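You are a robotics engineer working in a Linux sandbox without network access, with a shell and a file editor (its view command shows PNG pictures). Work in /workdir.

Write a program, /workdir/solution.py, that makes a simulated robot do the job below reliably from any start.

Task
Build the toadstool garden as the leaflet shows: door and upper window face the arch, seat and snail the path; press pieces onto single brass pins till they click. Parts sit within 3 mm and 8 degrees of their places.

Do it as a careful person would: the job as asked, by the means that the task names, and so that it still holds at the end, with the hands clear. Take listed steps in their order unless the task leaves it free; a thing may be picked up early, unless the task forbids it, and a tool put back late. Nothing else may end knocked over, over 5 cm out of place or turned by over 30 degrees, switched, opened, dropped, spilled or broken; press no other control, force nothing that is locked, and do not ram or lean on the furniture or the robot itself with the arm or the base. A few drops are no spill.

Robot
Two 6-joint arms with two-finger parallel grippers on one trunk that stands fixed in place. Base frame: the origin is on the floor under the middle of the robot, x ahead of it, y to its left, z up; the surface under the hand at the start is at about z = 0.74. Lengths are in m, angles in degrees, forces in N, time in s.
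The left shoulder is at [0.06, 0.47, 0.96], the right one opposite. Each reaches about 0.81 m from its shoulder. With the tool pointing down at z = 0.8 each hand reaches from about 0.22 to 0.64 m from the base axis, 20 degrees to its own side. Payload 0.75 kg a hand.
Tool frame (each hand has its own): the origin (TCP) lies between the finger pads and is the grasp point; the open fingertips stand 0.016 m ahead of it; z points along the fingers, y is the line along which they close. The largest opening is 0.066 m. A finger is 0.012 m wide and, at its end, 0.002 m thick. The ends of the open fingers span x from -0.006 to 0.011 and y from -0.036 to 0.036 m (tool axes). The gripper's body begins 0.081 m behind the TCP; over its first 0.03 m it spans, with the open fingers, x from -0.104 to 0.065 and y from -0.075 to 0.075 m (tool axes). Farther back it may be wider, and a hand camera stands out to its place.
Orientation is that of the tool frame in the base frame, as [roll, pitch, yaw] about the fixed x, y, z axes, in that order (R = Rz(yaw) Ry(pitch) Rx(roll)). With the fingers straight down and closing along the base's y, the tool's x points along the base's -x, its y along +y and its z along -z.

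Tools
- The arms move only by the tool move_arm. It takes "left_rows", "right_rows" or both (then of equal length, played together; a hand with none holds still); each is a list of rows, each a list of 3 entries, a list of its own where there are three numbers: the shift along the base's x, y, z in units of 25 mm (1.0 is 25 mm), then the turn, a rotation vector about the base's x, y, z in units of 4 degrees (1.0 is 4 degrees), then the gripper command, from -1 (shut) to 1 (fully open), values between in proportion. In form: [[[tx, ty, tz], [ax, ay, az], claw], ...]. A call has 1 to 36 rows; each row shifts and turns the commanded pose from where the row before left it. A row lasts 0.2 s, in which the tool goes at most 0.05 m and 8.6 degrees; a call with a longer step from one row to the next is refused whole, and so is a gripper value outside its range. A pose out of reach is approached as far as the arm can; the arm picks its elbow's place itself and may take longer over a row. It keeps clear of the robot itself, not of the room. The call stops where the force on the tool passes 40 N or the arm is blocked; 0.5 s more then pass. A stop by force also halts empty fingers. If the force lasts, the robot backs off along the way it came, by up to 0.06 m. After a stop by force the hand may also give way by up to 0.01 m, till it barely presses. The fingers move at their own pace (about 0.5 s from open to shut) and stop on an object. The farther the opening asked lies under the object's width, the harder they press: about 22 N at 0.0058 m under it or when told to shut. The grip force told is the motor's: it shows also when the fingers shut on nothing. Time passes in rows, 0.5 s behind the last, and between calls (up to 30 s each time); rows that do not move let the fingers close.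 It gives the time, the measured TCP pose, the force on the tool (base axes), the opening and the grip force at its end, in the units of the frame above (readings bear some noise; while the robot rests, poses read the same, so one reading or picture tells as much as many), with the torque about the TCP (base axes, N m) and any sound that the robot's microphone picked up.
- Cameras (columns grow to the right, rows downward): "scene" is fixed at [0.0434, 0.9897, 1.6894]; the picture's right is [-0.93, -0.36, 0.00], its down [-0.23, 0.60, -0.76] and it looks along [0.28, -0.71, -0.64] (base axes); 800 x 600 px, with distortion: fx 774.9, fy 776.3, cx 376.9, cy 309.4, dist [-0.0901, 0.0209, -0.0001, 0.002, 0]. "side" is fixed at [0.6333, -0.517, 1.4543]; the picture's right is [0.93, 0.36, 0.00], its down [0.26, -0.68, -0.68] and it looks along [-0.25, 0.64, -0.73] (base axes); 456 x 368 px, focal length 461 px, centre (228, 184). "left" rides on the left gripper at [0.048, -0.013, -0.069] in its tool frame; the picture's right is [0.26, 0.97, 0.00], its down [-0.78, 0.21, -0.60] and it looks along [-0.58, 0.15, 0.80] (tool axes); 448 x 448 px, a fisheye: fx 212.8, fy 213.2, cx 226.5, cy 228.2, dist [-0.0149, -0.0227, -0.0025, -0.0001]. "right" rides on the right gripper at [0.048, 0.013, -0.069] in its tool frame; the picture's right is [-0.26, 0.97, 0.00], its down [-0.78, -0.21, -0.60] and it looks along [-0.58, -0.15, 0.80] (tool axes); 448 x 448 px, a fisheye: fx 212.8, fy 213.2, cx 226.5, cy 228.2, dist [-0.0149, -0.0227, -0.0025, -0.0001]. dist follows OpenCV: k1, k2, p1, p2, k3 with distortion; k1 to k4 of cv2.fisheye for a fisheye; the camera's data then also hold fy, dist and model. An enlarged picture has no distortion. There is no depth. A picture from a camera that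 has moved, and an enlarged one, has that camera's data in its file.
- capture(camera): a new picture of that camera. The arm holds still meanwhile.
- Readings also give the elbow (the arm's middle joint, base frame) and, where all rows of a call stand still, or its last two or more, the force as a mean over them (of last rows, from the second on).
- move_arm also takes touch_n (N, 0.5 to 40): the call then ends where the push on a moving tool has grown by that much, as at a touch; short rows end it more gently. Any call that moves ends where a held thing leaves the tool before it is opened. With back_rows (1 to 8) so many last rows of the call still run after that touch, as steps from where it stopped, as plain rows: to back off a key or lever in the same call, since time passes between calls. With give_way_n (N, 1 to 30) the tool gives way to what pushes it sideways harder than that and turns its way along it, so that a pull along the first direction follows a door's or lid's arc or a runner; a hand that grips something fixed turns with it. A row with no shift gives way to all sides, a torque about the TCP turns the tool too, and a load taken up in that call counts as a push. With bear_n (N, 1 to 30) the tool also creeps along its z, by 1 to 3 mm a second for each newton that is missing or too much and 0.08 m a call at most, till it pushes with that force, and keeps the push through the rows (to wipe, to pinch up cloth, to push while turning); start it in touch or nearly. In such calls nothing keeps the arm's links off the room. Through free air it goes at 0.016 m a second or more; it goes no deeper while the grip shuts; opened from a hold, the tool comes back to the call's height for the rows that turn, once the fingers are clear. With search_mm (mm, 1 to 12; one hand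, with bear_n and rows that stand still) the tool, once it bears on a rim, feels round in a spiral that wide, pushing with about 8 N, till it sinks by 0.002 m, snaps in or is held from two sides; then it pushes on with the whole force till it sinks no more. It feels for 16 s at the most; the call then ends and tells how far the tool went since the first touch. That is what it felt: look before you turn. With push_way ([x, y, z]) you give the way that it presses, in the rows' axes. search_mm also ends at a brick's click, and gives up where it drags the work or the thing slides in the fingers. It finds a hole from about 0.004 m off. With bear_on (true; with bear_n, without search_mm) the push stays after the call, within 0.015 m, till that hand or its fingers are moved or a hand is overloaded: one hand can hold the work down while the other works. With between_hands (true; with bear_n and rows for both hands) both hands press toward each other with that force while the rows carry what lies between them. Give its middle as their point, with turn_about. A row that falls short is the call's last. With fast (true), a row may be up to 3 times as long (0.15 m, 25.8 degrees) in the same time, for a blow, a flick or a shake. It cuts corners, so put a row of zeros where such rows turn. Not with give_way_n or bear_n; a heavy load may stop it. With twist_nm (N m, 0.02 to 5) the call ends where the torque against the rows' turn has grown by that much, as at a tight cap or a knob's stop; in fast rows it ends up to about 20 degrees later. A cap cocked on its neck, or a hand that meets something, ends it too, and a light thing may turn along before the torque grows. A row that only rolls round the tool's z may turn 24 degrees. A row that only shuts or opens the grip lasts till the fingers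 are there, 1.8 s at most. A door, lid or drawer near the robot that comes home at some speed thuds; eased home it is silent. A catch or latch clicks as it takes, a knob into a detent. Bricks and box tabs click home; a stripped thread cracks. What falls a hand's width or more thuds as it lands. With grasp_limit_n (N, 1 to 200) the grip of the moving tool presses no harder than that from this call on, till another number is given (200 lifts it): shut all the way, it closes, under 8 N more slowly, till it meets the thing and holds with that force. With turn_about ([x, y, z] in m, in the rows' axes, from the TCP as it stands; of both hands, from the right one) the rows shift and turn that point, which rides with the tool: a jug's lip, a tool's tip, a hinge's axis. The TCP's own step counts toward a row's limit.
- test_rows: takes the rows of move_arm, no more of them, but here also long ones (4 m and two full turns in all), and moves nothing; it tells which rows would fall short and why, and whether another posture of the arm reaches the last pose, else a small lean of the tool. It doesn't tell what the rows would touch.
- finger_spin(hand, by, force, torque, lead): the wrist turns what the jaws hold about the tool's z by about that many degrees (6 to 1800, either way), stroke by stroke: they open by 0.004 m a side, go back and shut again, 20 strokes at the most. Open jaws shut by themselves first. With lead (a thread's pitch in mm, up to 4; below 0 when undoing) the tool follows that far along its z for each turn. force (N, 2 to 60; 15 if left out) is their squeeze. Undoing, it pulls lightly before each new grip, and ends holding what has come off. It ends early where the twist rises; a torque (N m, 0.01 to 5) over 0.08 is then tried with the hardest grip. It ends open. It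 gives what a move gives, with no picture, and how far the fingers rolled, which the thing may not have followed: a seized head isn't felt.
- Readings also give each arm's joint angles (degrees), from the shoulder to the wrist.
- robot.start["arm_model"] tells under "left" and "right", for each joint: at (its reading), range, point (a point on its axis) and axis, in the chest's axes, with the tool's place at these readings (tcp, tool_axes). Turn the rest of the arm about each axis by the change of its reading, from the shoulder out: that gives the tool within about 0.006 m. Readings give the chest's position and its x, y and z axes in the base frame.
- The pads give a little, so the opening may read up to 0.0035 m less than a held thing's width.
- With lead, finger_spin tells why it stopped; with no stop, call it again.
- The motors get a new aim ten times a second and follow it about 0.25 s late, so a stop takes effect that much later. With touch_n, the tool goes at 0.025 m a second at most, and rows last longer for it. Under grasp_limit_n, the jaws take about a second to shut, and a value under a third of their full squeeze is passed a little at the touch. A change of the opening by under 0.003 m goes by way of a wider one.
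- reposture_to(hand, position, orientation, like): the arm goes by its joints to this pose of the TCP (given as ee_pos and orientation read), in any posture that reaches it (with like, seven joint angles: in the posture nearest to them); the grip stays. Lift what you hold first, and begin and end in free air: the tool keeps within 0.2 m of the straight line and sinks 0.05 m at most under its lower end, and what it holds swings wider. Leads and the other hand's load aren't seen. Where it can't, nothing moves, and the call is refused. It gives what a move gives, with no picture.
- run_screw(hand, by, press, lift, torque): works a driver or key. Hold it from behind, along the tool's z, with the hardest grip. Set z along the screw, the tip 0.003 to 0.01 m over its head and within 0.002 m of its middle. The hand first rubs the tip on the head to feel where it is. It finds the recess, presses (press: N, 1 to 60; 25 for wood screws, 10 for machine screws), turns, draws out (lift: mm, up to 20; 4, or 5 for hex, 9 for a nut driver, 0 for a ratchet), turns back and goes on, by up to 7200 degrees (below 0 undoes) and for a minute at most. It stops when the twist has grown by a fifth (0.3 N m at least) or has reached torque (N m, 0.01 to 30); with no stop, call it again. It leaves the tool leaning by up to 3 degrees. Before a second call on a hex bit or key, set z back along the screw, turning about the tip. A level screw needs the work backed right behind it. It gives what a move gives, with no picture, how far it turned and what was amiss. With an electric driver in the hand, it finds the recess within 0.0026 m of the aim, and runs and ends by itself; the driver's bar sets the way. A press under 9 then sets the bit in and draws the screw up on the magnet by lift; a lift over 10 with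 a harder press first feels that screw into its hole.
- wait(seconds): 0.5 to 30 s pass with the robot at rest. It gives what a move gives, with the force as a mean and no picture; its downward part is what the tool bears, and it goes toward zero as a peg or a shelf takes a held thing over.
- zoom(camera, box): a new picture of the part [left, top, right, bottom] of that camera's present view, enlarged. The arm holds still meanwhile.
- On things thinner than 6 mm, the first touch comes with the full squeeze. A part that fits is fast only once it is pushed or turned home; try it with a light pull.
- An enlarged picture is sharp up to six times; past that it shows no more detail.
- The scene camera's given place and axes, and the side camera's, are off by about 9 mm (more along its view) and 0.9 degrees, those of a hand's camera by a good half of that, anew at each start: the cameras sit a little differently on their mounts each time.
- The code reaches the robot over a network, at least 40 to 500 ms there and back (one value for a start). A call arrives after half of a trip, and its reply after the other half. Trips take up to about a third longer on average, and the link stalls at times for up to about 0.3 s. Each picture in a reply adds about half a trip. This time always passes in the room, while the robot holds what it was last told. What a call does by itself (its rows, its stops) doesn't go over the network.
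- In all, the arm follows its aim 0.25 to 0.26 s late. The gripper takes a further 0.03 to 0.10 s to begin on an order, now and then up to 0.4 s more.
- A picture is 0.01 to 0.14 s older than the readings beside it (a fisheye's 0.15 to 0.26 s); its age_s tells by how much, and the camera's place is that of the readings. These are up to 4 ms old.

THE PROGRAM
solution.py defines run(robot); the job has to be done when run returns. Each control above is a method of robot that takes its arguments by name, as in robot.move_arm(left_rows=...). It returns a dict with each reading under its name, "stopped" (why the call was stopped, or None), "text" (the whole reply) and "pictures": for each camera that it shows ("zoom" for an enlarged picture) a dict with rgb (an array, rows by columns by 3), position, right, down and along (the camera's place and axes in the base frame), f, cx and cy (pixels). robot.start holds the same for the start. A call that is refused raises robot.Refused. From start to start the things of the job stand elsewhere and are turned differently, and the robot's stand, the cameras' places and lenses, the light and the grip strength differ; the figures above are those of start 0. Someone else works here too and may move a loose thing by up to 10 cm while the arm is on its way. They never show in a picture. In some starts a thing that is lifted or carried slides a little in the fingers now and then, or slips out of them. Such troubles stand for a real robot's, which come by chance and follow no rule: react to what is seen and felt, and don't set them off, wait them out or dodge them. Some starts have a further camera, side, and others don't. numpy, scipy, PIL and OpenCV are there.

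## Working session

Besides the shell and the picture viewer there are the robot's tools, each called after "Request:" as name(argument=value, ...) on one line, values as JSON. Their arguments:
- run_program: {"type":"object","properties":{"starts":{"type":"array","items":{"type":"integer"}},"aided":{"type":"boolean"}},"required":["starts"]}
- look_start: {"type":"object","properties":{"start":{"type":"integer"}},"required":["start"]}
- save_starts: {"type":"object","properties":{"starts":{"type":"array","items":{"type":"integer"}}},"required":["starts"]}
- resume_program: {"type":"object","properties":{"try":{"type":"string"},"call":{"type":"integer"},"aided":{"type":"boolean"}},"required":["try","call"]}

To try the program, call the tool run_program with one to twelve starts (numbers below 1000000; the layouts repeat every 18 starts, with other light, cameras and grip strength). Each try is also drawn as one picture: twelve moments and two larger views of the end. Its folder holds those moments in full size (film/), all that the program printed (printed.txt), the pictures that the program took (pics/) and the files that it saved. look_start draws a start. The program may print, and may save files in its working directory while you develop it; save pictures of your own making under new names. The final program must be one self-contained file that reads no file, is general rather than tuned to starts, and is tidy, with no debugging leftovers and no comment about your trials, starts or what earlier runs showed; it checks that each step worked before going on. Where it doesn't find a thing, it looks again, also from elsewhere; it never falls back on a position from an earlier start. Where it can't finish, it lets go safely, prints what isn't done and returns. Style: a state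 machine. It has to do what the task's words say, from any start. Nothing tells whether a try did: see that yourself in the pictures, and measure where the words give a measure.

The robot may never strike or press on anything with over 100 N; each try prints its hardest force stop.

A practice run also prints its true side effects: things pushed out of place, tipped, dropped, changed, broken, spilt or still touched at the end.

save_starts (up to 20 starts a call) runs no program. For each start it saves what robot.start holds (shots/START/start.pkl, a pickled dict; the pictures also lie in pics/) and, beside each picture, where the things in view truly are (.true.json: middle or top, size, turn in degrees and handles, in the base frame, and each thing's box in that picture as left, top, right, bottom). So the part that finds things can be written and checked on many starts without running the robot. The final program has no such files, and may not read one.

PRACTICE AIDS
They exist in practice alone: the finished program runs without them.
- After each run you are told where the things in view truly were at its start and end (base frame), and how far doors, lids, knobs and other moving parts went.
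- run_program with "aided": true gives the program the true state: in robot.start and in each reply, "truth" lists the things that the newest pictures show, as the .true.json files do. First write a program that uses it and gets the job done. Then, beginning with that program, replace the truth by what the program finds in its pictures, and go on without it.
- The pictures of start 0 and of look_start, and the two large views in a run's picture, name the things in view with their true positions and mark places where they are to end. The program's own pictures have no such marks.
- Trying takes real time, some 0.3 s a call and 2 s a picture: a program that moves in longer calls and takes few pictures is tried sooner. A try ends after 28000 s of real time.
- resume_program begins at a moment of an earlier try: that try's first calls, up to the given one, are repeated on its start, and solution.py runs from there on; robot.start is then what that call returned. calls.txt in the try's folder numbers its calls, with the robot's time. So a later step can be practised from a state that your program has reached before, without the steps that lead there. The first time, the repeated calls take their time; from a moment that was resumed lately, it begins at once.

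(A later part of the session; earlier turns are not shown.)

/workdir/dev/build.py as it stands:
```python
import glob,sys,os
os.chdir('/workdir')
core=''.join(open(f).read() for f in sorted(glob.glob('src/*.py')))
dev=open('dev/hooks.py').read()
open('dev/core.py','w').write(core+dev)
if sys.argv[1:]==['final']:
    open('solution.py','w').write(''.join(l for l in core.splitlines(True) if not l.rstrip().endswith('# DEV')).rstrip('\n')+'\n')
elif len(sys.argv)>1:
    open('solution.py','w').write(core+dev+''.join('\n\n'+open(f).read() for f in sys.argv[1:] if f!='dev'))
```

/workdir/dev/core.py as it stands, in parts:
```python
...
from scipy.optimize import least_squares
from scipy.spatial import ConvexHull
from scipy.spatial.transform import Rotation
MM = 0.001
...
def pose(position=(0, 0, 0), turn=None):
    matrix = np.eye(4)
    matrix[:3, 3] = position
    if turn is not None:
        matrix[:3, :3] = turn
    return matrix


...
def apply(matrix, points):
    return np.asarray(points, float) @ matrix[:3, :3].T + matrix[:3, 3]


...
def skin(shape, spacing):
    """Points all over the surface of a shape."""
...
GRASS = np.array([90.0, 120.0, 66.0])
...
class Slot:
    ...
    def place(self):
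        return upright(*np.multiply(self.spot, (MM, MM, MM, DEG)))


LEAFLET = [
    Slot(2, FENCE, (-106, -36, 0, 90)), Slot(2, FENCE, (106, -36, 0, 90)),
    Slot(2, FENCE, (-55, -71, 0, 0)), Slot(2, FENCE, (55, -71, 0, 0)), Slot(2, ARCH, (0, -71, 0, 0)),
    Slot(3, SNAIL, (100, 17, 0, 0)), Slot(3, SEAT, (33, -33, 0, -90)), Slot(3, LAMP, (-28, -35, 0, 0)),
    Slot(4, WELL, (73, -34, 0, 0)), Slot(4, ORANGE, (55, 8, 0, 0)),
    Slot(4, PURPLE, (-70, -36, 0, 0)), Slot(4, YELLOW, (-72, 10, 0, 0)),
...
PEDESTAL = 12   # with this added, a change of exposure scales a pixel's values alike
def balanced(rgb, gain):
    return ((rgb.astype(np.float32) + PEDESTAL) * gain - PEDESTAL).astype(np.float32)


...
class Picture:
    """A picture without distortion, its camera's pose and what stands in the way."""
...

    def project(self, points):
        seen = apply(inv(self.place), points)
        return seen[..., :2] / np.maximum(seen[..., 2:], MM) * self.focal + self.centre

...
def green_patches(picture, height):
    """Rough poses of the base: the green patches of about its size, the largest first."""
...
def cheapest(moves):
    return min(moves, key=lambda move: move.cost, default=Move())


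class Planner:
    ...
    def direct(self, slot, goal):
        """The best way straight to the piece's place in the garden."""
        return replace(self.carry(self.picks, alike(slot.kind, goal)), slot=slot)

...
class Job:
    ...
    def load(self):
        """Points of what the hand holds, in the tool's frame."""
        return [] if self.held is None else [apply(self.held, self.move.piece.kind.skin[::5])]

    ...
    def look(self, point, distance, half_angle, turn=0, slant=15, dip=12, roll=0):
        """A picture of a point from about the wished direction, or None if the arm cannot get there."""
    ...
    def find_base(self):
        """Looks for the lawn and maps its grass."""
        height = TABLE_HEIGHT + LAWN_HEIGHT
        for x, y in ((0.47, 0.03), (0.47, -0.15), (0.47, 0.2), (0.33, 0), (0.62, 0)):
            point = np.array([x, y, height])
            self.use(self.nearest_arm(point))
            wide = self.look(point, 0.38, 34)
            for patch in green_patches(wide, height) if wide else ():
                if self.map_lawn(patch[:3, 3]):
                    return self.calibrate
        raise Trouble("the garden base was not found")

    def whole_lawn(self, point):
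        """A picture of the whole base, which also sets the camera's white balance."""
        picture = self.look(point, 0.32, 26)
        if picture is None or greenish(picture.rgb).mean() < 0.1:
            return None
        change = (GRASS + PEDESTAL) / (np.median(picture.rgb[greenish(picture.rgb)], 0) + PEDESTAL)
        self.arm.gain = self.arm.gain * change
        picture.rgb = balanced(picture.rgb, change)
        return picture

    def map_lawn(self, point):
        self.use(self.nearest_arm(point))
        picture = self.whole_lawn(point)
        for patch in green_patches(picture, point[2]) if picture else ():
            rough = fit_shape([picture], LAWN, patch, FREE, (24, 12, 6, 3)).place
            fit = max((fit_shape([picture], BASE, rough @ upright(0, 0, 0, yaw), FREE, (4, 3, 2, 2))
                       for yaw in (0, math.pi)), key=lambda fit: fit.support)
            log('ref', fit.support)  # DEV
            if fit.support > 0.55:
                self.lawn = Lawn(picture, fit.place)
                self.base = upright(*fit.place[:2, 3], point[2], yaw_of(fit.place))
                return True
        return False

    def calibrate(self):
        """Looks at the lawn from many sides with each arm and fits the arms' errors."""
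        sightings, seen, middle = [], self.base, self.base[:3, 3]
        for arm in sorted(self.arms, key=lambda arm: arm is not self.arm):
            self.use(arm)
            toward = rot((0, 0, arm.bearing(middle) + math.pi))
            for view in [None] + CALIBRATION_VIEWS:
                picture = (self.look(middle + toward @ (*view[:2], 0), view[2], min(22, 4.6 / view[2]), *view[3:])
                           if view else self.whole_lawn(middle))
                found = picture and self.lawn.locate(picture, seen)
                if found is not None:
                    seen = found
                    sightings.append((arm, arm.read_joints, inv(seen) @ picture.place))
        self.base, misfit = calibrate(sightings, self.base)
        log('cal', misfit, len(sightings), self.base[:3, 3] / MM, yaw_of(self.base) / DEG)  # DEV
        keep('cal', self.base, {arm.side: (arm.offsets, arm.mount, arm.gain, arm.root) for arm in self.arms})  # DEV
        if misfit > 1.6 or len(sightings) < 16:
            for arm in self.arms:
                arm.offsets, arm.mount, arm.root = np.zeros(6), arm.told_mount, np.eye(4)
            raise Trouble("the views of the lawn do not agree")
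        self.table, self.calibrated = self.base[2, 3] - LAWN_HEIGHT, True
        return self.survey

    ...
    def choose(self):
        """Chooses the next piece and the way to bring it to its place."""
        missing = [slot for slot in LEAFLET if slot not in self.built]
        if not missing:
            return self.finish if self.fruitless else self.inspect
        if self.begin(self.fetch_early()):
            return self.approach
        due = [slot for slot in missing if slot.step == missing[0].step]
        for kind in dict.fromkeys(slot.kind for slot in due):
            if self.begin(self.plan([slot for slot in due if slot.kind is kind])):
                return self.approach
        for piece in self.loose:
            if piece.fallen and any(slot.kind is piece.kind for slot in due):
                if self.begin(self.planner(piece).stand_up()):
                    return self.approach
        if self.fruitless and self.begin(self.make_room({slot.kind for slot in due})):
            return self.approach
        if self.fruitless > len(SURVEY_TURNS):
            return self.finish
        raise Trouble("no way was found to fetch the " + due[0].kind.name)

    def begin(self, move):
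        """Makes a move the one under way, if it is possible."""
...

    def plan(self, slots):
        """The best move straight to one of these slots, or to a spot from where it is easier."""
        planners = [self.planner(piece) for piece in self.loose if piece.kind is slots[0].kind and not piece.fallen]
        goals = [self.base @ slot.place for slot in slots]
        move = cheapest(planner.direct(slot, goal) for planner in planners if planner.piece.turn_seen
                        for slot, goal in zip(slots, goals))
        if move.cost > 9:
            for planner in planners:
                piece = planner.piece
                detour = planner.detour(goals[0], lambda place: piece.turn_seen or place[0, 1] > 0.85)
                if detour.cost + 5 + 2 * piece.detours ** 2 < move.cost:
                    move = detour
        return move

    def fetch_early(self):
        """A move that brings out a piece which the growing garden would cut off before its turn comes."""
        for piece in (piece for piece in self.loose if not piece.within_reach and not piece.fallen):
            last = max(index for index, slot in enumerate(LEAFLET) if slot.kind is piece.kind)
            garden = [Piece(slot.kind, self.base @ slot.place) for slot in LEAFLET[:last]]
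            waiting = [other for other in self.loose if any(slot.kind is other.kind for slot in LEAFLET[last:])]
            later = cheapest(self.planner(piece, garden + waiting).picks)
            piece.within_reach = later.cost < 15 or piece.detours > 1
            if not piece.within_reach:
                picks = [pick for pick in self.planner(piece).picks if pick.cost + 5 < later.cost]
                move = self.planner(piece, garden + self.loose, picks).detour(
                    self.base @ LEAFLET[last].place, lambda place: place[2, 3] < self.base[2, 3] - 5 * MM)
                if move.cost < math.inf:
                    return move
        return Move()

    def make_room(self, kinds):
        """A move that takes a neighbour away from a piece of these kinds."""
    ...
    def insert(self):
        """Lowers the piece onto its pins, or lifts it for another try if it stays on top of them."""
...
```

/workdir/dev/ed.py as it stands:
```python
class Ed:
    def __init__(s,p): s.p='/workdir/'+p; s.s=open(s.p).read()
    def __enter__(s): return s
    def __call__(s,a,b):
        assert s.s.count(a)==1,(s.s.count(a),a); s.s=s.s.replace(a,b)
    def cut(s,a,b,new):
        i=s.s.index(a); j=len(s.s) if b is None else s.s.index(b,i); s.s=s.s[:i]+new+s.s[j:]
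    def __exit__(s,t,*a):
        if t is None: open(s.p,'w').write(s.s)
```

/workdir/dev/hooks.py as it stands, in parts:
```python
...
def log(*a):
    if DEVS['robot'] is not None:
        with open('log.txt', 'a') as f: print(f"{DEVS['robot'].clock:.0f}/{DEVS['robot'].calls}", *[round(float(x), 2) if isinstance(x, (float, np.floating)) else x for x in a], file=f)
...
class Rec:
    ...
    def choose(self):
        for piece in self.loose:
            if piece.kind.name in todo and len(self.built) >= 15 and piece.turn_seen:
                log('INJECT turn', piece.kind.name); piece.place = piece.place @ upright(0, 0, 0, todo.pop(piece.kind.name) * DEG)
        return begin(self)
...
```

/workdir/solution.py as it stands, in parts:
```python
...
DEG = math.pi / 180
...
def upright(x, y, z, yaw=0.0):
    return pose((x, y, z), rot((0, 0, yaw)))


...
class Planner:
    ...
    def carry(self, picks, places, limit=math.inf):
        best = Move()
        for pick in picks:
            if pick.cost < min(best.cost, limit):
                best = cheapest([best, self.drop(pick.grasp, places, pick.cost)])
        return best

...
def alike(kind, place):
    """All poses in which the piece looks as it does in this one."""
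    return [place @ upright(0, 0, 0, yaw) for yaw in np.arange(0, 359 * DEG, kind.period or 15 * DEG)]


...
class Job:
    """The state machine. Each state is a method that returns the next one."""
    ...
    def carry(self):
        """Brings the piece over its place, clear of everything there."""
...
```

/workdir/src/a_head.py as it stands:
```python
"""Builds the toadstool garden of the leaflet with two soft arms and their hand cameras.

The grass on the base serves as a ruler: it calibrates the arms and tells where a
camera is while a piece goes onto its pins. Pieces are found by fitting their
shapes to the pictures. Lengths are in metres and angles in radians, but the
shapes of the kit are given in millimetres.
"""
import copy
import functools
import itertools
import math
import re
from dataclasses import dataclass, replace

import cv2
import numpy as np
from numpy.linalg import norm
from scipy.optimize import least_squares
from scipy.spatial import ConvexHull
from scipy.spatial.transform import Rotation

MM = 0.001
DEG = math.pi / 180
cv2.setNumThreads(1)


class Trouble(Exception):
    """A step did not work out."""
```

```bash
cd /workdir && python - <<'EOF'
import sys; sys.path.insert(0,'dev')
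from ed import Ed
with Ed('src/a_head.py') as e:
    e('from scipy.spatial import ConvexHull','from scipy.spatial import ConvexHull, KDTree')
with Ed('src/e_vision.py') as e:
    e('''    def project(self, points):
''','''    def balance(self):
        """Gives the grass in view its proper colour, whatever the camera's cast; returns the gain that does so."""
        red, green, blue = np.moveaxis(self.rgb + PEDESTAL, -1, 0)
        grass = (green ** 2 > 1.55 * red * blue) & (green > 0.95 * red) & (green > 1.2 * blue)
        if grass.mean() < 0.02:
            return np.ones(3)
        gain = (GRASS + PEDESTAL) / (np.median(self.rgb[grass], 0) + PEDESTAL)
        self.rgb = balanced(self.rgb, gain)
        return gain

    def project(self, points):
''')
with Ed('src/k_job.py') as e:
    e('''            wide = self.look(point, 0.38, 34)
            for patch in green_patches(wide, height) if wide else ():
                if self.map_lawn(patch[:3, 3]):
                    return self.calibrate
''','''            wide = self.look_at_grass(point, 0.38, 34)
            for patch in green_patches(wide, height) if wide else ():
                if self.map_lawn(patch[:3, 3]):
                    return self.calibrate
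''')
    e.cut('    def whole_lawn','    def map_lawn','''    def look_at_grass(self, point, distance=0.32, half_angle=26):
        """A picture of the whole base, which also sets the camera's white balance."""
        self.arm.gain = np.ones(3)
        picture = self.look(point, distance, half_angle)
        if picture:
            self.arm.gain = picture.balance()
        return picture

''')
    e('picture = self.whole_lawn(point)','picture = self.look_at_grass(point)')
    e('self.whole_lawn(middle)','self.look_at_grass(middle)')
    e('''        if self.fruitless and self.begin(self.make_room(''','''        for piece in (piece for slot in due for piece in self.strays(slot)):
            if self.begin(self.planner(piece).detour(wanted=self.on_mat)):
                return self.approach
        if self.fruitless and self.begin(self.make_room(''')
    e.cut('    def plan(self, slots)','    def fetch_early','''    def strays(self, slot):
        """The loose pieces that take up some of a slot's room."""
        room = KDTree(apply(self.base @ slot.place, slot.kind.skin[::4])[:, :2])
        return [piece for piece in self.loose
                if room.query(apply(piece.place, piece.kind.skin[::4])[:, :2])[0].min() < 2 * MM]

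    def on_mat(self, place):
        return place[2, 3] < self.base[2, 3] - 2 * MM

    def plan(self, slots):
        """The best move straight to one of these slots, or to a spot from where it is easier."""
        strays = {slot: set(self.strays(slot)) for slot in slots}
        free = {piece: [slot for slot in slots if strays[slot] <= {piece}] for piece in self.loose}
        planners = [self.planner(piece) for piece in self.loose
                    if piece.kind is slots[0].kind and free[piece] and not piece.fallen]
        move = cheapest(planner.direct(slot, self.base @ slot.place)
                        for planner in planners if planner.piece.turn_seen for slot in free[planner.piece])
        if move.cost > 9:
            for planner in planners:
                piece = planner.piece
                detour = planner.detour(self.base @ free[piece][0].place,
                                        lambda place: piece.turn_seen or place[0, 1] > 0.85)
                if detour.cost + 5 + 2 * piece.detours ** 2 < move.cost:
                    move = detour
        return move

''')
    e('''                move = self.planner(piece, garden + self.loose, picks).detour(
                    self.base @ LEAFLET[last].place, lambda place: place[2, 3] < self.base[2, 3] - 5 * MM)
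''','''                planner = self.planner(piece, garden + self.loose, picks)
                move = planner.detour(self.base @ LEAFLET[last].place, self.on_mat)
''')
EOF
python dev/build.py; sed -n '/    def calibrate/,/    def survey/p' src/k_job.py; cat > /tmp/bal.py <<'EOF'
import sys; sys.path.insert(0,'/workdir/dev')
from core import *
import glob,json
def pic(f):
    J=json.load(open(f[:-3]+'json')); J['rgb']=cv2.imread(f)[...,::-1]
    return Picture(J,pose(J['position'],Rotation.from_matrix(np.array([J[k] for k in('right','down','along')]).T).as_matrix()))
for d in ['036_start144','034_start114','035_start134','036_start138','028_start111']:
    P=sorted(glob.glob(f'/workdir/runs/{d}/pics/*zoom.png'))
    for f in P[:2] if '144' not in d else P[:6]:
        out=[]
        for cast in ((1,1,1),(1.1,1,0.92),(0.85,1,1.15),(1,1.1,1),(1,.92,1),(1.5,1.5,1.5)):
            p=pic(f); p.rgb=np.clip(balanced(p.rgb,np.array(cast)),0,255); g=p.balance()*cast; pa=list(green_patches(p,0.758))
            out.append(f"{np.round(g,2)} {len(pa)}")
        print(d[-3:],f[-12:-9],*out)
EOF
python /tmp/bal.py
```

```text
    def calibrate(self):
        """Looks at the lawn from many sides with each arm and fits the arms' errors."""
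        sightings, seen, middle = [], self.base, self.base[:3, 3]
        for arm in sorted(self.arms, key=lambda arm: arm is not self.arm):
            self.use(arm)
            toward = rot((0, 0, arm.bearing(middle) + math.pi))
            for view in [None] + CALIBRATION_VIEWS:
                picture = (self.look(middle + toward @ (*view[:2], 0), view[2], min(22, 4.6 / view[2]), *view[3:])
                           if view else self.look_at_grass(middle))
                found = picture and self.lawn.locate(picture, seen)
                if found is not None:
                    seen = found
                    sightings.append((arm, arm.read_joints, inv(seen) @ picture.place))
        self.base, misfit = calibrate(sightings, self.base)
        log('cal', misfit, len(sightings), self.base[:3, 3] / MM, yaw_of(self.base) / DEG)  # DEV
        keep('cal', self.base, {arm.side: (arm.offsets, arm.mount, arm.gain, arm.root) for arm in self.arms})  # DEV
        if misfit > 1.6 or len(sightings) < 16:
            for arm in self.arms:
                arm.offsets, arm.mount, arm.root = np.zeros(6), arm.told_mount, np.eye(4)
            raise Trouble("the views of the lawn do not agree")
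        self.table, self.calibrated = self.base[2, 3] - LAWN_HEIGHT, True
        return self.survey

    def survey(self):
144 005 [0.8 1.  1.1] 1 [0.8 1.  1.1] 1 [0.8 1.  1.1] 1 [0.8 1.  1.1] 1 [0.8 1.  1.1] 1 [0.8 1.  1.1] 1
144 009 [1. 1. 1.] 1 [1. 1. 1.] 1 [1. 1. 1.] 1 [1.  1.1 1. ] 1 [1. 1. 1.] 1 [1. 1. 1.] 1
144 013 [0.9 1.  1.1] 1 [0.9 1.  1.1] 1 [0.9 1.  1.1] 1 [0.9 1.  1.1] 1 [0.9 1.  1.1] 1 [0.9 1.  1.1] 1
144 015 [0.8 1.  1. ] 1 [0.8 1.  1. ] 1 [0.8 1.  1. ] 1 [0.8 1.  1. ] 1 [0.8 1.  1. ] 1 [0.8 1.  1. ] 1
144 019 [0.9 0.9 0.9] 1 [0.9 0.9 0.9] 1 [0.9 0.9 0.9] 1 [0.9 0.9 0.9] 1 [0.9 0.9 0.9] 1 [0.9 0.9 0.9] 1
144 023 [0.9 1.  1.1] 1 [0.9 1.  1.1] 1 [0.9 1.  1.1] 1 [0.9 1.  1.1] 1 [0.9 1.  1.1] 1 [0.9 1.  1.1] 1
114 005 [1.1 1.1 1.1] 1 [1.1 1.1 1.1] 1 [1.  1.1 1.1] 1 [1.1 1.1 1.1] 1 [1.1 1.1 1.1] 1 [1.1 1.1 1.1] 1
114 007 [1. 1. 1.] 1 [1. 1. 1.] 1 [1. 1. 1.] 1 [1. 1. 1.] 1 [1. 1. 1.] 1 [1. 1. 1.] 1
134 005 [0.9 0.9 1. ] 1 [0.9 0.9 1. ] 1 [0.9 0.9 1. ] 1 [0.9 0.9 0.9] 1 [0.9 0.9 1. ] 1 [0.9 0.9 1. ] 1
134 009 [0.9 0.9 0.9] 1 [0.9 0.9 0.9] 1 [0.9 0.9 0.9] 1 [0.9 0.9 0.9] 1 [0.9 0.9 0.9] 1 [0.9 0.9 0.9] 1
138 005 [0.9 0.8 0.8] 1 [0.9 0.8 0.8] 1 [0.9 0.8 0.8] 1 [0.9 0.8 0.8] 1 [0.9 0.8 0.8] 1 [0.9 0.8 0.8] 1
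138 009 [1.1 1.  1. ] 1 [1.1 1.  1. ] 1 [1.1 1.  1. ] 1 [1.1 1.  1. ] 1 [1.1 1.  1. ] 1 [1.1 1.  1. ] 1
111 005 [1.1 1.1 1. ] 1 [1.1 1.1 1. ] 1 [1.1 1.1 1. ] 1 [1.1 1.1 1. ] 1 [1.1 1.1 1. ] 1 [1.1 1.1 1. ] 1
111 007 [1.1 1.  1. ] 1 [1.1 1.  1. ] 1 [1.1 1.  1. ] 1 [1.1 1.  1. ] 1 [1.1 1.  1. ] 1 [1.1 1.  1. ] 1
```

```bash
cd /workdir && cat >> dev/hooks.py <<'EOF'

def stray_pieces(plan):
    """fault injection: pieces are first stood on the lawn, in the way of a slot"""
    import os
    start = int(os.getcwd().split('_start')[1]); todo = list(plan.get(start, ())); choose = Job.choose
    def chooser(self):
        while todo:
            name, spot = todo.pop(0); goal = self.base @ upright(spot[0] * MM, spot[1] * MM, 0, spot[2] * DEG)
            moves = [(p := self.planner(piece)).carry(p.picks, alike(piece.kind, goal)) for piece in self.loose if piece.kind.name == name and piece.place[2, 3] < self.base[2, 3] - 0.005]
            if self.begin(cheapest(moves)): log('INJECT stray', name); self.stale = True; return self.approach
        return choose(self)
    Job.choose = chooser
EOF
cat > dev/x_drop.py <<'EOF'
stray_pieces({123: [('well', (55, -55, 0))], 138: [('fence', (97, -40, 100)), ('orange toadstool', (-55, -56, 0))]})
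EOF
python dev/build.py dev dev/x_drop.py
```

```text
(no output)
```

Request:
run_program(starts=[144,142,145,138,123,122], aided=true)

```text
start 144: the program ran to its end; ended at 979 s after 767 calls; force stops 0; side effects: none; picture: runs/037_start144/film.png
truly, at the start (base frame, m): garden base middle [0.483, 0.11, 0.753], turned -89.0 degrees; picket fence middle [0.615, 0.215, 0.755], turned -56.0 degrees; picket fence middle [0.584, -0.132, 0.755], turned 158.0 degrees; picket fence middle [0.453, -0.077, 0.755], turned 178.0 degrees; picket fence middle [0.448, -0.121, 0.755], turned -8.0 degrees; rose arch middle [0.514, -0.063, 0.768], turned -60.0 degrees; blue garden seat middle [0.572, -0.052, 0.755], turned 84.0 degrees; orange snail middle [0.338, 0.153, 0.756], turned 91.0 degrees; battery tea light middle [0.309, 0.095, 0.757], turned -41.0 degrees; lower cottage storey middle [0.397, 0.291, 0.763], turned 96.0 degrees; upper cottage storey middle [0.486, 0.342, 0.767], turned -116.0 degrees; red cottage roof middle [0.608, 0.333, 0.771], turned 93.0 degrees; stone well middle [0.646, -0.138, 0.75], turned -21.0 degrees; tiny yellow toadstool middle [0.359, 0.001, 0.758], turned -83.0 degrees; tiny purple toadstool middle [0.3, -0.093, 0.758], turned -153.0 degrees; tiny orange toadstool middle [0.309, 0.033, 0.758], turned 163.0 degrees
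truly, at the end (base frame, m): garden base middle [0.483, 0.11, 0.753], turned -89.0 degrees; picket fence middle [0.447, 0.216, 0.773], turned 0.0 degrees; picket fence middle [0.412, 0.165, 0.773], turned -90.0 degrees; picket fence middle [0.413, 0.054, 0.773], turned -90.0 degrees; picket fence middle [0.448, 0.004, 0.773], turned 0.0 degrees; rose arch middle [0.413, 0.11, 0.786], turned -90.0 degrees; blue garden seat middle [0.451, 0.077, 0.773], turned -179.0 degrees; orange snail middle [0.502, 0.014, 0.774], turned -90.0 degrees; battery tea light middle [0.515, 0.111, 0.775], turned -28.0 degrees; lower cottage storey middle [0.516, 0.111, 0.781], turned -89.0 degrees; upper cottage storey middle [0.516, 0.111, 0.824], turned -88.0 degrees; red cottage roof middle [0.516, 0.111, 0.872], turned 62.0 degrees; stone well middle [0.45, 0.037, 0.768], turned 40.0 degrees; tiny yellow toadstool middle [0.493, 0.183, 0.776], turned -50.0 degrees; tiny purple toadstool middle [0.447, 0.18, 0.776], turned 176.0 degrees; tiny orange toadstool middle [0.492, 0.056, 0.776], turned -154.0 degrees
trouble: the orange toadstool is not where it was
the garden is built
cpu 76 shots 158 MB 351

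start 142: the program ran to its end; ended at 1134 s after 869 calls; force stops 0; side effects: none; picture: runs/037_start142/film.png
truly, at the start (base frame, m): garden base middle [0.491, 0.017, 0.753], turned -90.0 degrees; picket fence middle [0.332, -0.107, 0.755], turned 147.0 degrees; picket fence middle [0.344, -0.178, 0.755], turned 60.0 degrees; picket fence middle [0.266, -0.149, 0.755], turned 102.0 degrees; picket fence middle [0.692, -0.232, 0.755], turned 81.0 degrees; rose arch middle [0.54, -0.154, 0.768], turned -57.0 degrees; blue garden seat middle [0.626, 0.117, 0.755], turned -66.0 degrees; orange snail middle [0.439, -0.217, 0.756], turned 93.0 degrees; battery tea light middle [0.356, 0.109, 0.757], turned 70.0 degrees; lower cottage storey middle [0.405, 0.212, 0.763], turned -77.0 degrees; upper cottage storey middle [0.485, 0.242, 0.767], turned -110.0 degrees; red cottage roof middle [0.589, 0.236, 0.771], turned -88.0 degrees; stone well middle [0.642, -0.101, 0.75], turned 138.0 degrees; tiny yellow toadstool middle [0.412, -0.15, 0.758], turned -176.0 degrees; tiny purple toadstool middle [0.372, -0.252, 0.758], turned 11.0 degrees; tiny orange toadstool middle [0.591, -0.183, 0.758], turned 101.0 degrees
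truly, at the end (base frame, m): garden base middle [0.491, 0.017, 0.753], turned -90.0 degrees; picket fence middle [0.421, -0.038, 0.773], turned -90.0 degrees; picket fence middle [0.455, -0.089, 0.773], turned 0.0 degrees; picket fence middle [0.42, 0.072, 0.773], turned 90.0 degrees; picket fence middle [0.455, 0.123, 0.773], turned -1.0 degrees; rose arch middle [0.42, 0.017, 0.786], turned 90.0 degrees; blue garden seat middle [0.458, -0.016, 0.773], turned -180.0 degrees; orange snail middle [0.508, -0.079, 0.774], turned -91.0 degrees; battery tea light middle [0.522, 0.017, 0.775], turned 40.0 degrees; lower cottage storey middle [0.523, 0.018, 0.781], turned -90.0 degrees; upper cottage storey middle [0.522, 0.018, 0.824], turned -89.0 degrees; red cottage roof middle [0.522, 0.018, 0.872], turned -131.0 degrees; stone well middle [0.457, -0.056, 0.768], turned -150.0 degrees; tiny yellow toadstool middle [0.501, 0.089, 0.776], turned 104.0 degrees; tiny purple toadstool middle [0.455, 0.087, 0.776], turned -109.0 degrees; tiny orange toadstool middle [0.499, -0.038, 0.776], turned -159.0 degrees
trouble: the purple toadstool is not where it was
the garden is built
cpu 81 shots 166 MB 364

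start 145: the program ran to its end; ended at 1046 s after 883 calls; force stops 0; side effects: none; picture: runs/037_start145/film.png
truly, at the start (base frame, m): garden base middle [0.482, 0.062, 0.753], turned -90.0 degrees; picket fence middle [0.612, -0.186, 0.755], turned 32.0 degrees; picket fence middle [0.368, -0.159, 0.755], turned 65.0 degrees; picket fence middle [0.321, 0.099, 0.755], turned 147.0 degrees; picket fence middle [0.491, -0.184, 0.755], turned -113.0 degrees; rose arch middle [0.522, -0.112, 0.768], turned -78.0 degrees; blue garden seat middle [0.636, -0.058, 0.755], turned 136.0 degrees; orange snail middle [0.626, -0.006, 0.756], turned 87.0 degrees; battery tea light middle [0.282, 0.33, 0.757], turned 86.0 degrees; lower cottage storey middle [0.351, 0.264, 0.763], turned 9.0 degrees; upper cottage storey middle [0.468, 0.259, 0.767], turned -89.0 degrees; red cottage roof middle [0.595, 0.271, 0.771], turned -101.0 degrees; stone well middle [0.294, -0.187, 0.75], turned 145.0 degrees; tiny yellow toadstool middle [0.423, -0.139, 0.758], turned -74.0 degrees; tiny purple toadstool middle [0.337, -0.013, 0.758], turned 152.0 degrees; tiny orange toadstool middle [0.36, -0.084, 0.758], turned -124.0 degrees
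truly, at the end (base frame, m): garden base middle [0.482, 0.062, 0.753], turned -90.0 degrees; picket fence middle [0.411, 0.007, 0.773], turned 90.0 degrees; picket fence middle [0.446, -0.044, 0.773], turned 0.0 degrees; picket fence middle [0.446, 0.169, 0.773], turned -180.0 degrees; picket fence middle [0.411, 0.118, 0.773], turned -90.0 degrees; rose arch middle [0.411, 0.062, 0.786], turned -90.0 degrees; blue garden seat middle [0.449, 0.029, 0.773], turned 180.0 degrees; orange snail middle [0.499, -0.034, 0.774], turned -91.0 degrees; battery tea light middle [0.514, 0.063, 0.775], turned -7.0 degrees; lower cottage storey middle [0.515, 0.063, 0.781], turned -90.0 degrees; upper cottage storey middle [0.514, 0.063, 0.824], turned -90.0 degrees; red cottage roof middle [0.514, 0.063, 0.872], turned -100.0 degrees; stone well middle [0.448, -0.011, 0.768], turned -30.0 degrees; tiny yellow toadstool middle [0.492, 0.134, 0.776], turned -145.0 degrees; tiny purple toadstool middle [0.446, 0.132, 0.776], turned 165.0 degrees; tiny orange toadstool middle [0.49, 0.007, 0.776], turned -103.0 degrees
trouble: the fingers missed the snail
the garden is built
cpu 68 shots 163 MB 351

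start 138: the program ran to its end; ended at 1468 s after 1056 calls; force stops 0; side effects: none; picture: runs/037_start138/film.png
truly, at the start (base frame, m): garden base middle [0.512, -0.039, 0.753], turned -86.0 degrees; picket fence middle [0.687, -0.158, 0.755], turned 135.0 degrees; picket fence middle [0.519, -0.221, 0.755], turned -40.0 degrees; picket fence middle [0.57, -0.284, 0.755], turned -33.0 degrees; picket fence middle [0.355, -0.192, 0.755], turned -116.0 degrees; rose arch middle [0.569, -0.214, 0.768], turned -82.0 degrees; blue garden seat middle [0.421, -0.29, 0.755], turned -148.0 degrees; orange snail middle [0.343, -0.271, 0.756], turned 111.0 degrees; battery tea light middle [0.425, 0.218, 0.757], turned -106.0 degrees; lower cottage storey middle [0.44, 0.142, 0.763], turned -81.0 degrees; upper cottage storey middle [0.539, 0.192, 0.767], turned -115.0 degrees; red cottage roof middle [0.643, 0.173, 0.771], turned -85.0 degrees; stone well middle [0.343, -0.117, 0.75], turned -141.0 degrees; tiny yellow toadstool middle [0.618, -0.207, 0.758], turned -145.0 degrees; tiny purple toadstool middle [0.416, -0.222, 0.758], turned -105.0 degrees; tiny orange toadstool middle [0.664, -0.049, 0.758], turned 140.0 degrees
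truly, at the end (base frame, m): garden base middle [0.499, -0.012, 0.753], turned -84.0 degrees; picket fence middle [0.452, 0.09, 0.773], turned -174.0 degrees; picket fence middle [0.422, 0.035, 0.773], turned 95.0 degrees; picket fence middle [0.434, -0.074, 0.773], turned 96.0 degrees; picket fence middle [0.474, -0.122, 0.773], turned -174.0 degrees; rose arch middle [0.428, -0.02, 0.786], turned -85.0 degrees; blue garden seat middle [0.469, -0.048, 0.773], turned -174.0 degrees; orange snail middle [0.525, -0.107, 0.774], turned -85.0 degrees; battery tea light middle [0.53, -0.009, 0.775], turned 122.0 degrees; lower cottage storey middle [0.53, -0.008, 0.781], turned -84.0 degrees; upper cottage storey middle [0.53, -0.008, 0.824], turned -82.0 degrees; red cottage roof middle [0.531, -0.008, 0.872], turned -117.0 degrees; stone well middle [0.472, -0.088, 0.768], turned -143.0 degrees; tiny yellow toadstool middle [0.501, 0.06, 0.776], turned -145.0 degrees; tiny purple toadstool middle [0.455, 0.054, 0.776], turned -91.0 degrees; tiny orange toadstool middle [0.512, -0.066, 0.776], turned 122.0 degrees
trouble: the views of the lawn do not agree
trouble: the fence has not stayed in its place
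the garden is built
cpu 115 shots 232 MB 369

start 123: the program ran to its end; ended at 1229 s after 975 calls; force stops 0; side effects: none; picture: runs/037_start123/film.png
truly, at the start (base frame, m): garden base middle [0.479, 0.022, 0.753], turned -91.0 degrees; picket fence middle [0.575, -0.239, 0.755], turned 113.0 degrees; picket fence middle [0.62, -0.138, 0.755], turned -90.0 degrees; picket fence middle [0.341, 0.011, 0.755], turned 44.0 degrees; picket fence middle [0.295, -0.126, 0.755], turned 90.0 degrees; rose arch middle [0.513, -0.151, 0.768], turned -78.0 degrees; blue garden seat middle [0.334, -0.15, 0.755], turned -69.0 degrees; orange snail middle [0.433, -0.138, 0.756], turned -174.0 degrees; battery tea light middle [0.322, 0.169, 0.757], turned -87.0 degrees; lower cottage storey middle [0.407, 0.197, 0.763], turned -75.0 degrees; upper cottage storey middle [0.474, 0.274, 0.767], turned -101.0 degrees; red cottage roof middle [0.626, 0.228, 0.771], turned -87.0 degrees; stone well middle [0.525, -0.228, 0.75], turned 145.0 degrees; tiny yellow toadstool middle [0.646, -0.199, 0.758], turned 83.0 degrees; tiny purple toadstool middle [0.578, -0.156, 0.758], turned -84.0 degrees; tiny orange toadstool middle [0.424, -0.193, 0.758], turned 169.0 degrees
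truly, at the end (base frame, m): garden base middle [0.479, 0.022, 0.753], turned -91.0 degrees; picket fence middle [0.443, 0.128, 0.773], turned -180.0 degrees; picket fence middle [0.407, -0.032, 0.773], turned -91.0 degrees; picket fence middle [0.442, -0.083, 0.773], turned 0.0 degrees; picket fence middle [0.409, 0.077, 0.773], turned 89.0 degrees; rose arch middle [0.407, 0.023, 0.786], turned -90.0 degrees; blue garden seat middle [0.446, -0.01, 0.773], turned 179.0 degrees; orange snail middle [0.494, -0.075, 0.774], turned -92.0 degrees; battery tea light middle [0.51, 0.022, 0.775], turned -130.0 degrees; lower cottage storey middle [0.51, 0.022, 0.781], turned -90.0 degrees; upper cottage storey middle [0.51, 0.023, 0.824], turned -90.0 degrees; red cottage roof middle [0.51, 0.023, 0.872], turned -101.0 degrees; stone well middle [0.444, -0.051, 0.768], turned -152.0 degrees; tiny yellow toadstool middle [0.489, 0.094, 0.776], turned 35.0 degrees; tiny purple toadstool middle [0.443, 0.092, 0.776], turned -70.0 degrees; tiny orange toadstool middle [0.486, -0.033, 0.776], turned -163.0 degrees
trouble: the purple toadstool is not where it was
the garden is built
cpu 90 shots 192 MB 371

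start 122: the program ran to its end; ended at 1660 s after 1057 calls; force stops 1, the hardest at 45 N; side effects: none; picture: runs/037_start122/film.png
truly, at the start (base frame, m): garden base middle [0.482, -0.088, 0.753], turned -90.0 degrees; picket fence middle [0.309, -0.157, 0.755], turned 32.0 degrees; picket fence middle [0.291, -0.359, 0.755], turned -83.0 degrees; picket fence middle [0.327, -0.225, 0.755], turned 164.0 degrees; picket fence middle [0.576, -0.327, 0.755], turned 103.0 degrees; rose arch middle [0.52, -0.254, 0.768], turned -53.0 degrees; blue garden seat middle [0.448, -0.258, 0.755], turned 84.0 degrees; orange snail middle [0.621, -0.096, 0.756], turned -125.0 degrees; battery tea light middle [0.373, -0.292, 0.757], turned -99.0 degrees; lower cottage storey middle [0.318, 0.158, 0.763], turned 153.0 degrees; upper cottage storey middle [0.468, 0.104, 0.767], turned -108.0 degrees; red cottage roof middle [0.619, 0.131, 0.771], turned -90.0 degrees; stone well middle [0.628, -0.148, 0.75], turned 74.0 degrees; tiny yellow toadstool middle [0.607, -0.233, 0.758], turned -94.0 degrees; tiny purple toadstool middle [0.296, -0.105, 0.758], turned -156.0 degrees; tiny orange toadstool middle [0.289, -0.299, 0.758], turned 145.0 degrees
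truly, at the end (base frame, m): garden base middle [0.482, -0.088, 0.753], turned -90.0 degrees; picket fence middle [0.411, -0.143, 0.773], turned 90.0 degrees; picket fence middle [0.445, 0.018, 0.773], turned -1.0 degrees; picket fence middle [0.446, -0.194, 0.773], turned 180.0 degrees; picket fence middle [0.411, -0.033, 0.773], turned 89.0 degrees; rose arch middle [0.411, -0.088, 0.786], turned 90.0 degrees; blue garden seat middle [0.449, -0.121, 0.773], turned -179.0 degrees; orange snail middle [0.499, -0.184, 0.774], turned -90.0 degrees; battery tea light middle [0.514, -0.089, 0.775], turned -28.0 degrees; lower cottage storey middle [0.513, -0.089, 0.781], turned -90.0 degrees; upper cottage storey middle [0.512, -0.089, 0.824], turned -91.0 degrees; red cottage roof middle [0.583, -0.297, 0.771], turned -138.0 degrees; stone well middle [0.448, -0.161, 0.768], turned -43.0 degrees; tiny yellow toadstool middle [0.492, -0.016, 0.776], turned -91.0 degrees; tiny purple toadstool middle [0.446, -0.018, 0.776], turned 163.0 degrees; tiny orange toadstool middle [0.49, -0.143, 0.776], turned 32.0 degrees
trouble: the purple toadstool is not where it was
trouble: the arm was stopped: stopped in row 9 (right hand): the held thing left the tool; the commanded pose is now the measured one
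trouble: the small cap has not stayed in its place
trouble: the small cap does not go into its place
trouble: the arm was stopped: stopped in row 1 (right hand): the force on the tool passed its limit at 45 N (the readings are from after the stop); the commanded pose is now the measured one
trouble: no spot was found for the small cap
trouble: no spot was found for the small cap
trouble: no spot was found for the small cap
trouble: no spot was found for the small cap
trouble: no spot was found for the small cap
trouble: no spot was found for the small cap
trouble: no spot was found for the small cap
trouble: no spot was found for the small cap
trouble: no spot was found for the small cap
trouble: no spot was found for the small cap
not in place: small cap
cpu 106 shots 217 MB 349
```

```bash
cd /workdir; grep -n "ITEM\|TROUBLE\|REPLAN\| ! " runs/037_start122/log.txt | awk -F: '$1>0' | tail -48 | cut -c1-230
```

```text
325:512/304 ITEM lamp aside [355.  35.] from [472.2 169.6] left [ 0.   0.  14.5] tilt 0.0 cost 3.28
346:558/329 ITEM lamp (-28, -35, 0, 0) from [355.7  34.2] right [ 0.   0.  14.5] tilt 10.0 cost 1.63
376:592/354    ! None ['heard: snap']
383:597/358 ITEM well (73, -34, 0, 0) from [ 632.5 -146.5] right [ 0.  0. 14.] tilt 30.0 cost 8.3
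411:631/381    ! None ['heard: snap']
418:635/385 ITEM orange toadstool (55, 8, 0, 0) from [ 292.3 -298.4] right [ 0.  0. 24.] tilt 0.0 cost 0.9
450:676/412    ! None ['heard: snap']
457:687/417 ITEM purple toadstool (-70, -36, 0, 0) from [ 299.8 -103.7] left [ 0.  0. 24.] tilt 30.0 cost 3.53
460:693/420 TROUBLE the purple toadstool is not where it was
492:776/463 ITEM purple toadstool (-70, -36, 0, 0) from [ 282.6 -161.5] right [ 0.  0. 24.] tilt 20.0 cost 2.42
522:814/488    ! None ['heard: snap']
529:818/492 ITEM yellow toadstool (-72, 10, 0, 0) from [ 611.3 -230.8] right [ 0.  0. 24.] tilt 20.0 cost 1.17
568:863/526    ! None ['heard: snap']
575:868/530 ITEM tea light (0, 32, 0, 0) from [ 376.8 -289.9] right [ 0.  0. 16.] tilt 20.0 cost 3.93
634:928/576 ITEM tree (85, 60, 0, 0) from [338.4 -23.5] right [ 0.  0. 17.] tilt 10.0 cost 0.01
671:971/608    ! None ['heard: snap']
678:976/612 ITEM tree (-88, 58, 0, 0) from [645.6 -17.7] right [ 0.   0.  34.5] tilt 49.0 cost 16.07
708:1012/637    ! None ['heard: snap']
715:1024/642 ITEM lower storey aside [335. -40.] from [321.1 159.8] left [ 0.  0. 39.] tilt 10.0 cost 0.96
731:1057/660 ITEM lower storey (0, 32, 0, 0) from [335.7 -40.1] right [ 0.  0. 39.] tilt 20.0 cost 0.41
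777:1106/696 ITEM upper storey (0, 32, 40, 0) from [471.7 105.5] right [ 0.  0. 37.] tilt 40.0 cost 3.3
788:1125/708    ! stopped in row 9 (right hand): the held thing left the tool; the commanded pose is now the measured one ['stopped in row 9 (right hand): the held thing left the tool; the commanded pose is now the measured one']
789:1125/708 TROUBLE the arm was stopped: stopped in row 9 (right hand): the held thing left the tool; the commanded pose is now the measured one
828:1215/751 ITEM upper storey (0, 32, 40, 0) from [465.8  99.9] right [ 0.  0. 37.] tilt 40.0 cost 2.8
882:1271/790 ITEM roof (0, 32, 84, 0) from [622.8 132.2] left [ 0.  0. 45.] tilt 49.0 cost 3.75
933:1320/826 ITEM small cap (0, 32, 137, 0) from [287.   57.6] right [0.  0.  8.5] tilt 10.0 cost 4.97
950:1342/840 REPLAN small cap (0, 32, 137, 0) from [517.  -86.5] right [0.  0.  8.5] tilt 10.0 cost 0.79
982:1370/860 REPLAN small cap (0, 32, 137, 0) from [517.  -86.5] right [0.  0.  8.5] tilt 10.0 cost 9.09
988:1373/862 REPLAN small cap (0, 32, 137, 0) from [517.  -86.5] right [0.  0.  8.5] tilt 10.0 cost 0.87
1013:1401/880    ! None ['heard: snap']
1021:1405/884 TROUBLE the small cap has not stayed in its place
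1061:1491/928 ITEM small cap (0, 32, 137, 0) from [518.2 -86.1] right [0.  0.  8.5] tilt 20.0 cost 1.03
1198:1613/1030 REPLAN small cap (0, 32, 137, 0) from [517.4 -86.6] right [0.  0.  8.5] tilt 20.0 cost 1.77
1228:1636/1049 TROUBLE the small cap does not go into its place
1229:1636/1049 REPLAN small cap aside [ 570. -290.] from [517.4 -86.6] right [0.  0.  8.5] tilt 20.0 cost 0.04
1234:1647/1054    ! stopped in row 1 (right hand): the force on the tool passed its limit at 45 N (the readings are from after the stop); the commanded pose is now the measured one ['heard: pop', 'stopped in row 1 (right hand): th
1235:1647/1054 TROUBLE the arm was stopped: stopped in row 1 (right hand): the force on the tool passed its limit at 45 N (the readings are from after the stop); the commanded pose is now the measured one
1236:1647/1054 TROUBLE no spot was found for the small cap
1237:1647/1054 TROUBLE no spot was found for the small cap
1238:1647/1054 TROUBLE no spot was found for the small cap
1239:1647/1054 TROUBLE no spot was found for the small cap
1240:1647/1054 TROUBLE no spot was found for the small cap
1241:1647/1054 TROUBLE no spot was found for the small cap
1242:1647/1054 TROUBLE no spot was found for the small cap
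1243:1647/1054 TROUBLE no spot was found for the small cap
1244:1647/1054 TROUBLE no spot was found for the small cap
1245:1647/1054 TROUBLE no spot was found for the small cap
1246:1654/1055    ! None ['heard: snap']
```

View /workdir/runs/037_start122/film.png

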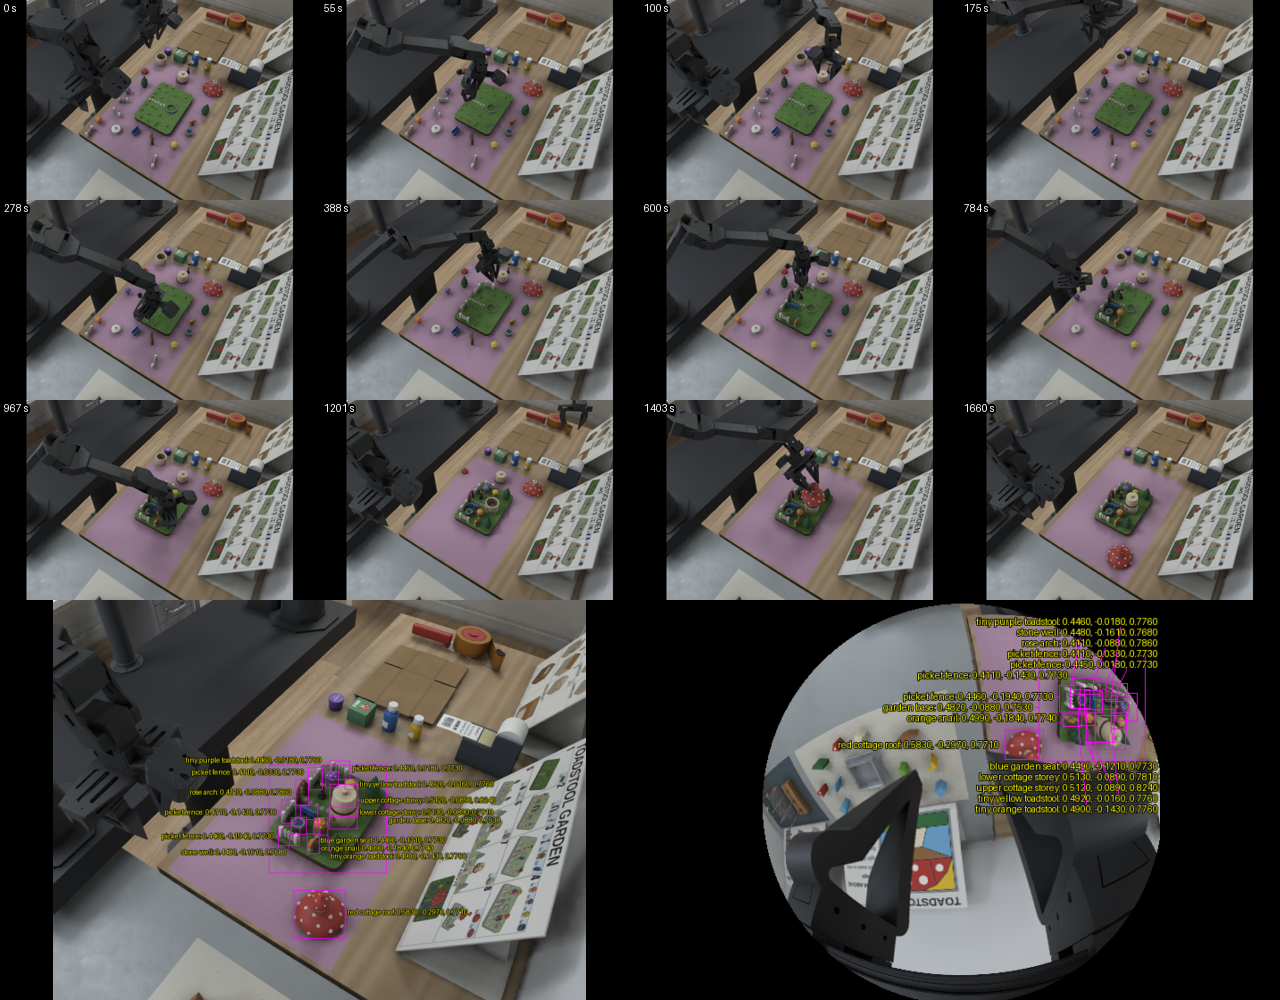

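```bash
cd /workdir && sed -n '933,1022p' runs/037_start122/log.txt | grep -v "steer" | cut -c1-200; cd dev; python rv.py 37 122 "[i for i in range(155,175)]" 5 300 >/dev/null; grep -c . /dev/null
```

```text
1320/826 ITEM small cap (0, 32, 137, 0) from [287.   57.6] right [0.  0.  8.5] tilt 10.0 cost 4.97
1327/829    shot 174
1327/829   look 0.86 [ 0.3 -0.5  0.6  0.  -0.   0. ]
1335/836   down [-0.3 -0.2 -0.   0.2 -0.7 -0.2]
1336/837   shut 34.6 34.0 [ 0.3 -0.5 -0.1  0.1 -1.  -0.2]
1342/840    shot 175
1342/840   held 0.71 103 [-0.7 -0.7  2.4 -1.2  7.6 -2.2] 34.6
1342/840   lawn [ 0.8  0.4 -0.1  0.   0.1  0.1]
1342/840   under 0.85 233 [ 0.5  0.1 -0.2  0.2 -0.   0. ]
1342/840   change [-1.3 -0.9  2.   4.9 -5.8 -0. ] 40.02
1342/840 REPLAN small cap (0, 32, 137, 0) from [517.  -86.5] right [0.  0.  8.5] tilt 10.0 cost 0.79
1346/842    shot 176
1346/842   held 0.72 108 [-0.1 -0.1  0.   0.7 -1.  -0.8] 34.6
1346/842   lawn [-0.4  0.1  0.1 -0.1 -0.1 -0. ]
1346/842   under 0.86 250 [ 0.7 -0.2 -0.3  0.3 -0.1 -0.1]
1346/842   change [ 0.4 -0.1 -0.1 -0.   1.3 -0. ] 40.78
1349/844    shot 177
1349/844   held 0.69 108 [ 0.  -0.  -0.2  0.3 -0.4 -0.2] 34.6
1349/844   lawn [-0.4  0.3  0.4 -0.1 -0.1 -0. ]
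1349/844   under 0.86 256 [ 0.6 -0.2 -0.3  0.3 -0.1 -0.2]
1349/844   change [ 0.7  0.1 -0.3  0.   1.8 -0. ] 41.19
1353/847   over [ 0.3 -0.3  9.6  0.7 -1.  -0.2]
1356/849   in [ 0.5 -0.   9.   0.8 -1.1 -0.3] False
1357/850   feel 2 [ 0.4 -0.7  7.9  0.6 -1.1 -0.2] False
1358/851   feel 4 [-1.3 -1.9  5.4  0.2 -0.6 -0.3] False
1359/852   press 4 [-1.4 -2.   5.3  0.2 -0.6 -0.3] False
1360/853   press 7 [-2.1 -2.5  4.9  0.1 -0.5 -0.3] False
1361/854   press 10 [-1.8 -2.5  5.4  0.2 -0.5 -0.3] False
1362/855   press 14 [-2.9 -3.2  5.  -0.2 -0.2 -0.3] False
1363/856   press 18 [-8.  -8.  -8.2 -1.9  1.7 -0.2] False
1364/858    shot 178
1364/858   held 0.8 61 [ 0.3  1.  -4.5  2.4 -7.9 -0.9] 34.6
1364/858   lawn [-0.8  0.   0.6 -0.  -0.1  0. ]
1364/858   under 0.36 216 [ 4.   3.2 -0.7 -0.8  0.4 -0.2]
1364/858  SEATED small cap 0 [-10.2  -9.6 -12.1   0.9  -5.1  -0.2] False
1364/858   RETRY
1370/860   change [ 2.7  1.  -4.1 -3.5  9.4  0. ] 50.5
1370/860 REPLAN small cap (0, 32, 137, 0) from [517.  -86.5] right [0.  0.  8.5] tilt 10.0 cost 9.09
1373/862    shot 179
1373/862   held 0.79 102 [  4.6  -0.5   1.8  -2.3 -45.5  -2.1] 34.6
1373/862   lawn [-0.1 -0.1  0.2 -0.  -0.   0.1]
1373/862   under 0.86 217 [ 1.9  1.5 -0.3  0.   0.1 -0.1]
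1373/862   change [ 10.3   6.4  -5.4 -22.2  39.8   0. ] 70.51
1373/862 REPLAN small cap (0, 32, 137, 0) from [517.  -86.5] right [0.  0.  8.5] tilt 10.0 cost 0.87
1384/865    shot 180
1384/865   held 0.6 67 [-0.6  0.  -0.3 -0.2 -0.8  0.3] 34.6
1384/865   lawn [ 0.3  0.   0.6  0.1  0.  -0.1]
1384/865   under 0.76 96 [ 1.6  1.5 -0.3 -0.   0.1 -0.1]
1384/865   change [ 2.6  1.5  0.4 -0.1 -0.8 -0. ] 37.26
1386/867    shot 181
1386/867   held 0.56 66 [ 0.   0.1  0.  -0.  -0.2 -0.1] 34.6
1386/867   lawn [-1.6 -1.1 -0.2 -0.   0.2  0. ]
1386/867   under 0.75 91 [ 1.5  1.2 -0.3  0.   0.1 -0. ]
1386/867   change [ 2.4  1.6 -0.1 -0.  -1.   0. ] 37.22
1396/875   over [ 0.4 -0.4 10.  -0.1  0.2 -0. ]
1400/879   in [-0.3 -0.3  1.7  0.1  0.   0.4] False
1401/880    ! None ['heard: snap']
1401/880   press 4 [-0.5 -1.1 -0.5 -0.1  0.   0.1] True
1402/881  SEATED small cap 1 [-0.7 -1.2 -0.7 -0.2 -0.   0.1] True
1405/883   left [-1.3 -0.2 -2.5  0.1  0.4 -0.1]
1405/884    shot 182
1405/884   lawn [-1.9 -1.4 -0.1 -0.1 -0.  -0. ]
1405/884   under 0.8 161 [ 1.   0.1 -0.5 -0.1  0.2  0.2]
1405/884  CHECK small cap 0.0 [0. 0. 0. 0. 0. 0.]
1405/884 TROUBLE the small cap has not stayed in its place
1412/887    shot 183
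0
```

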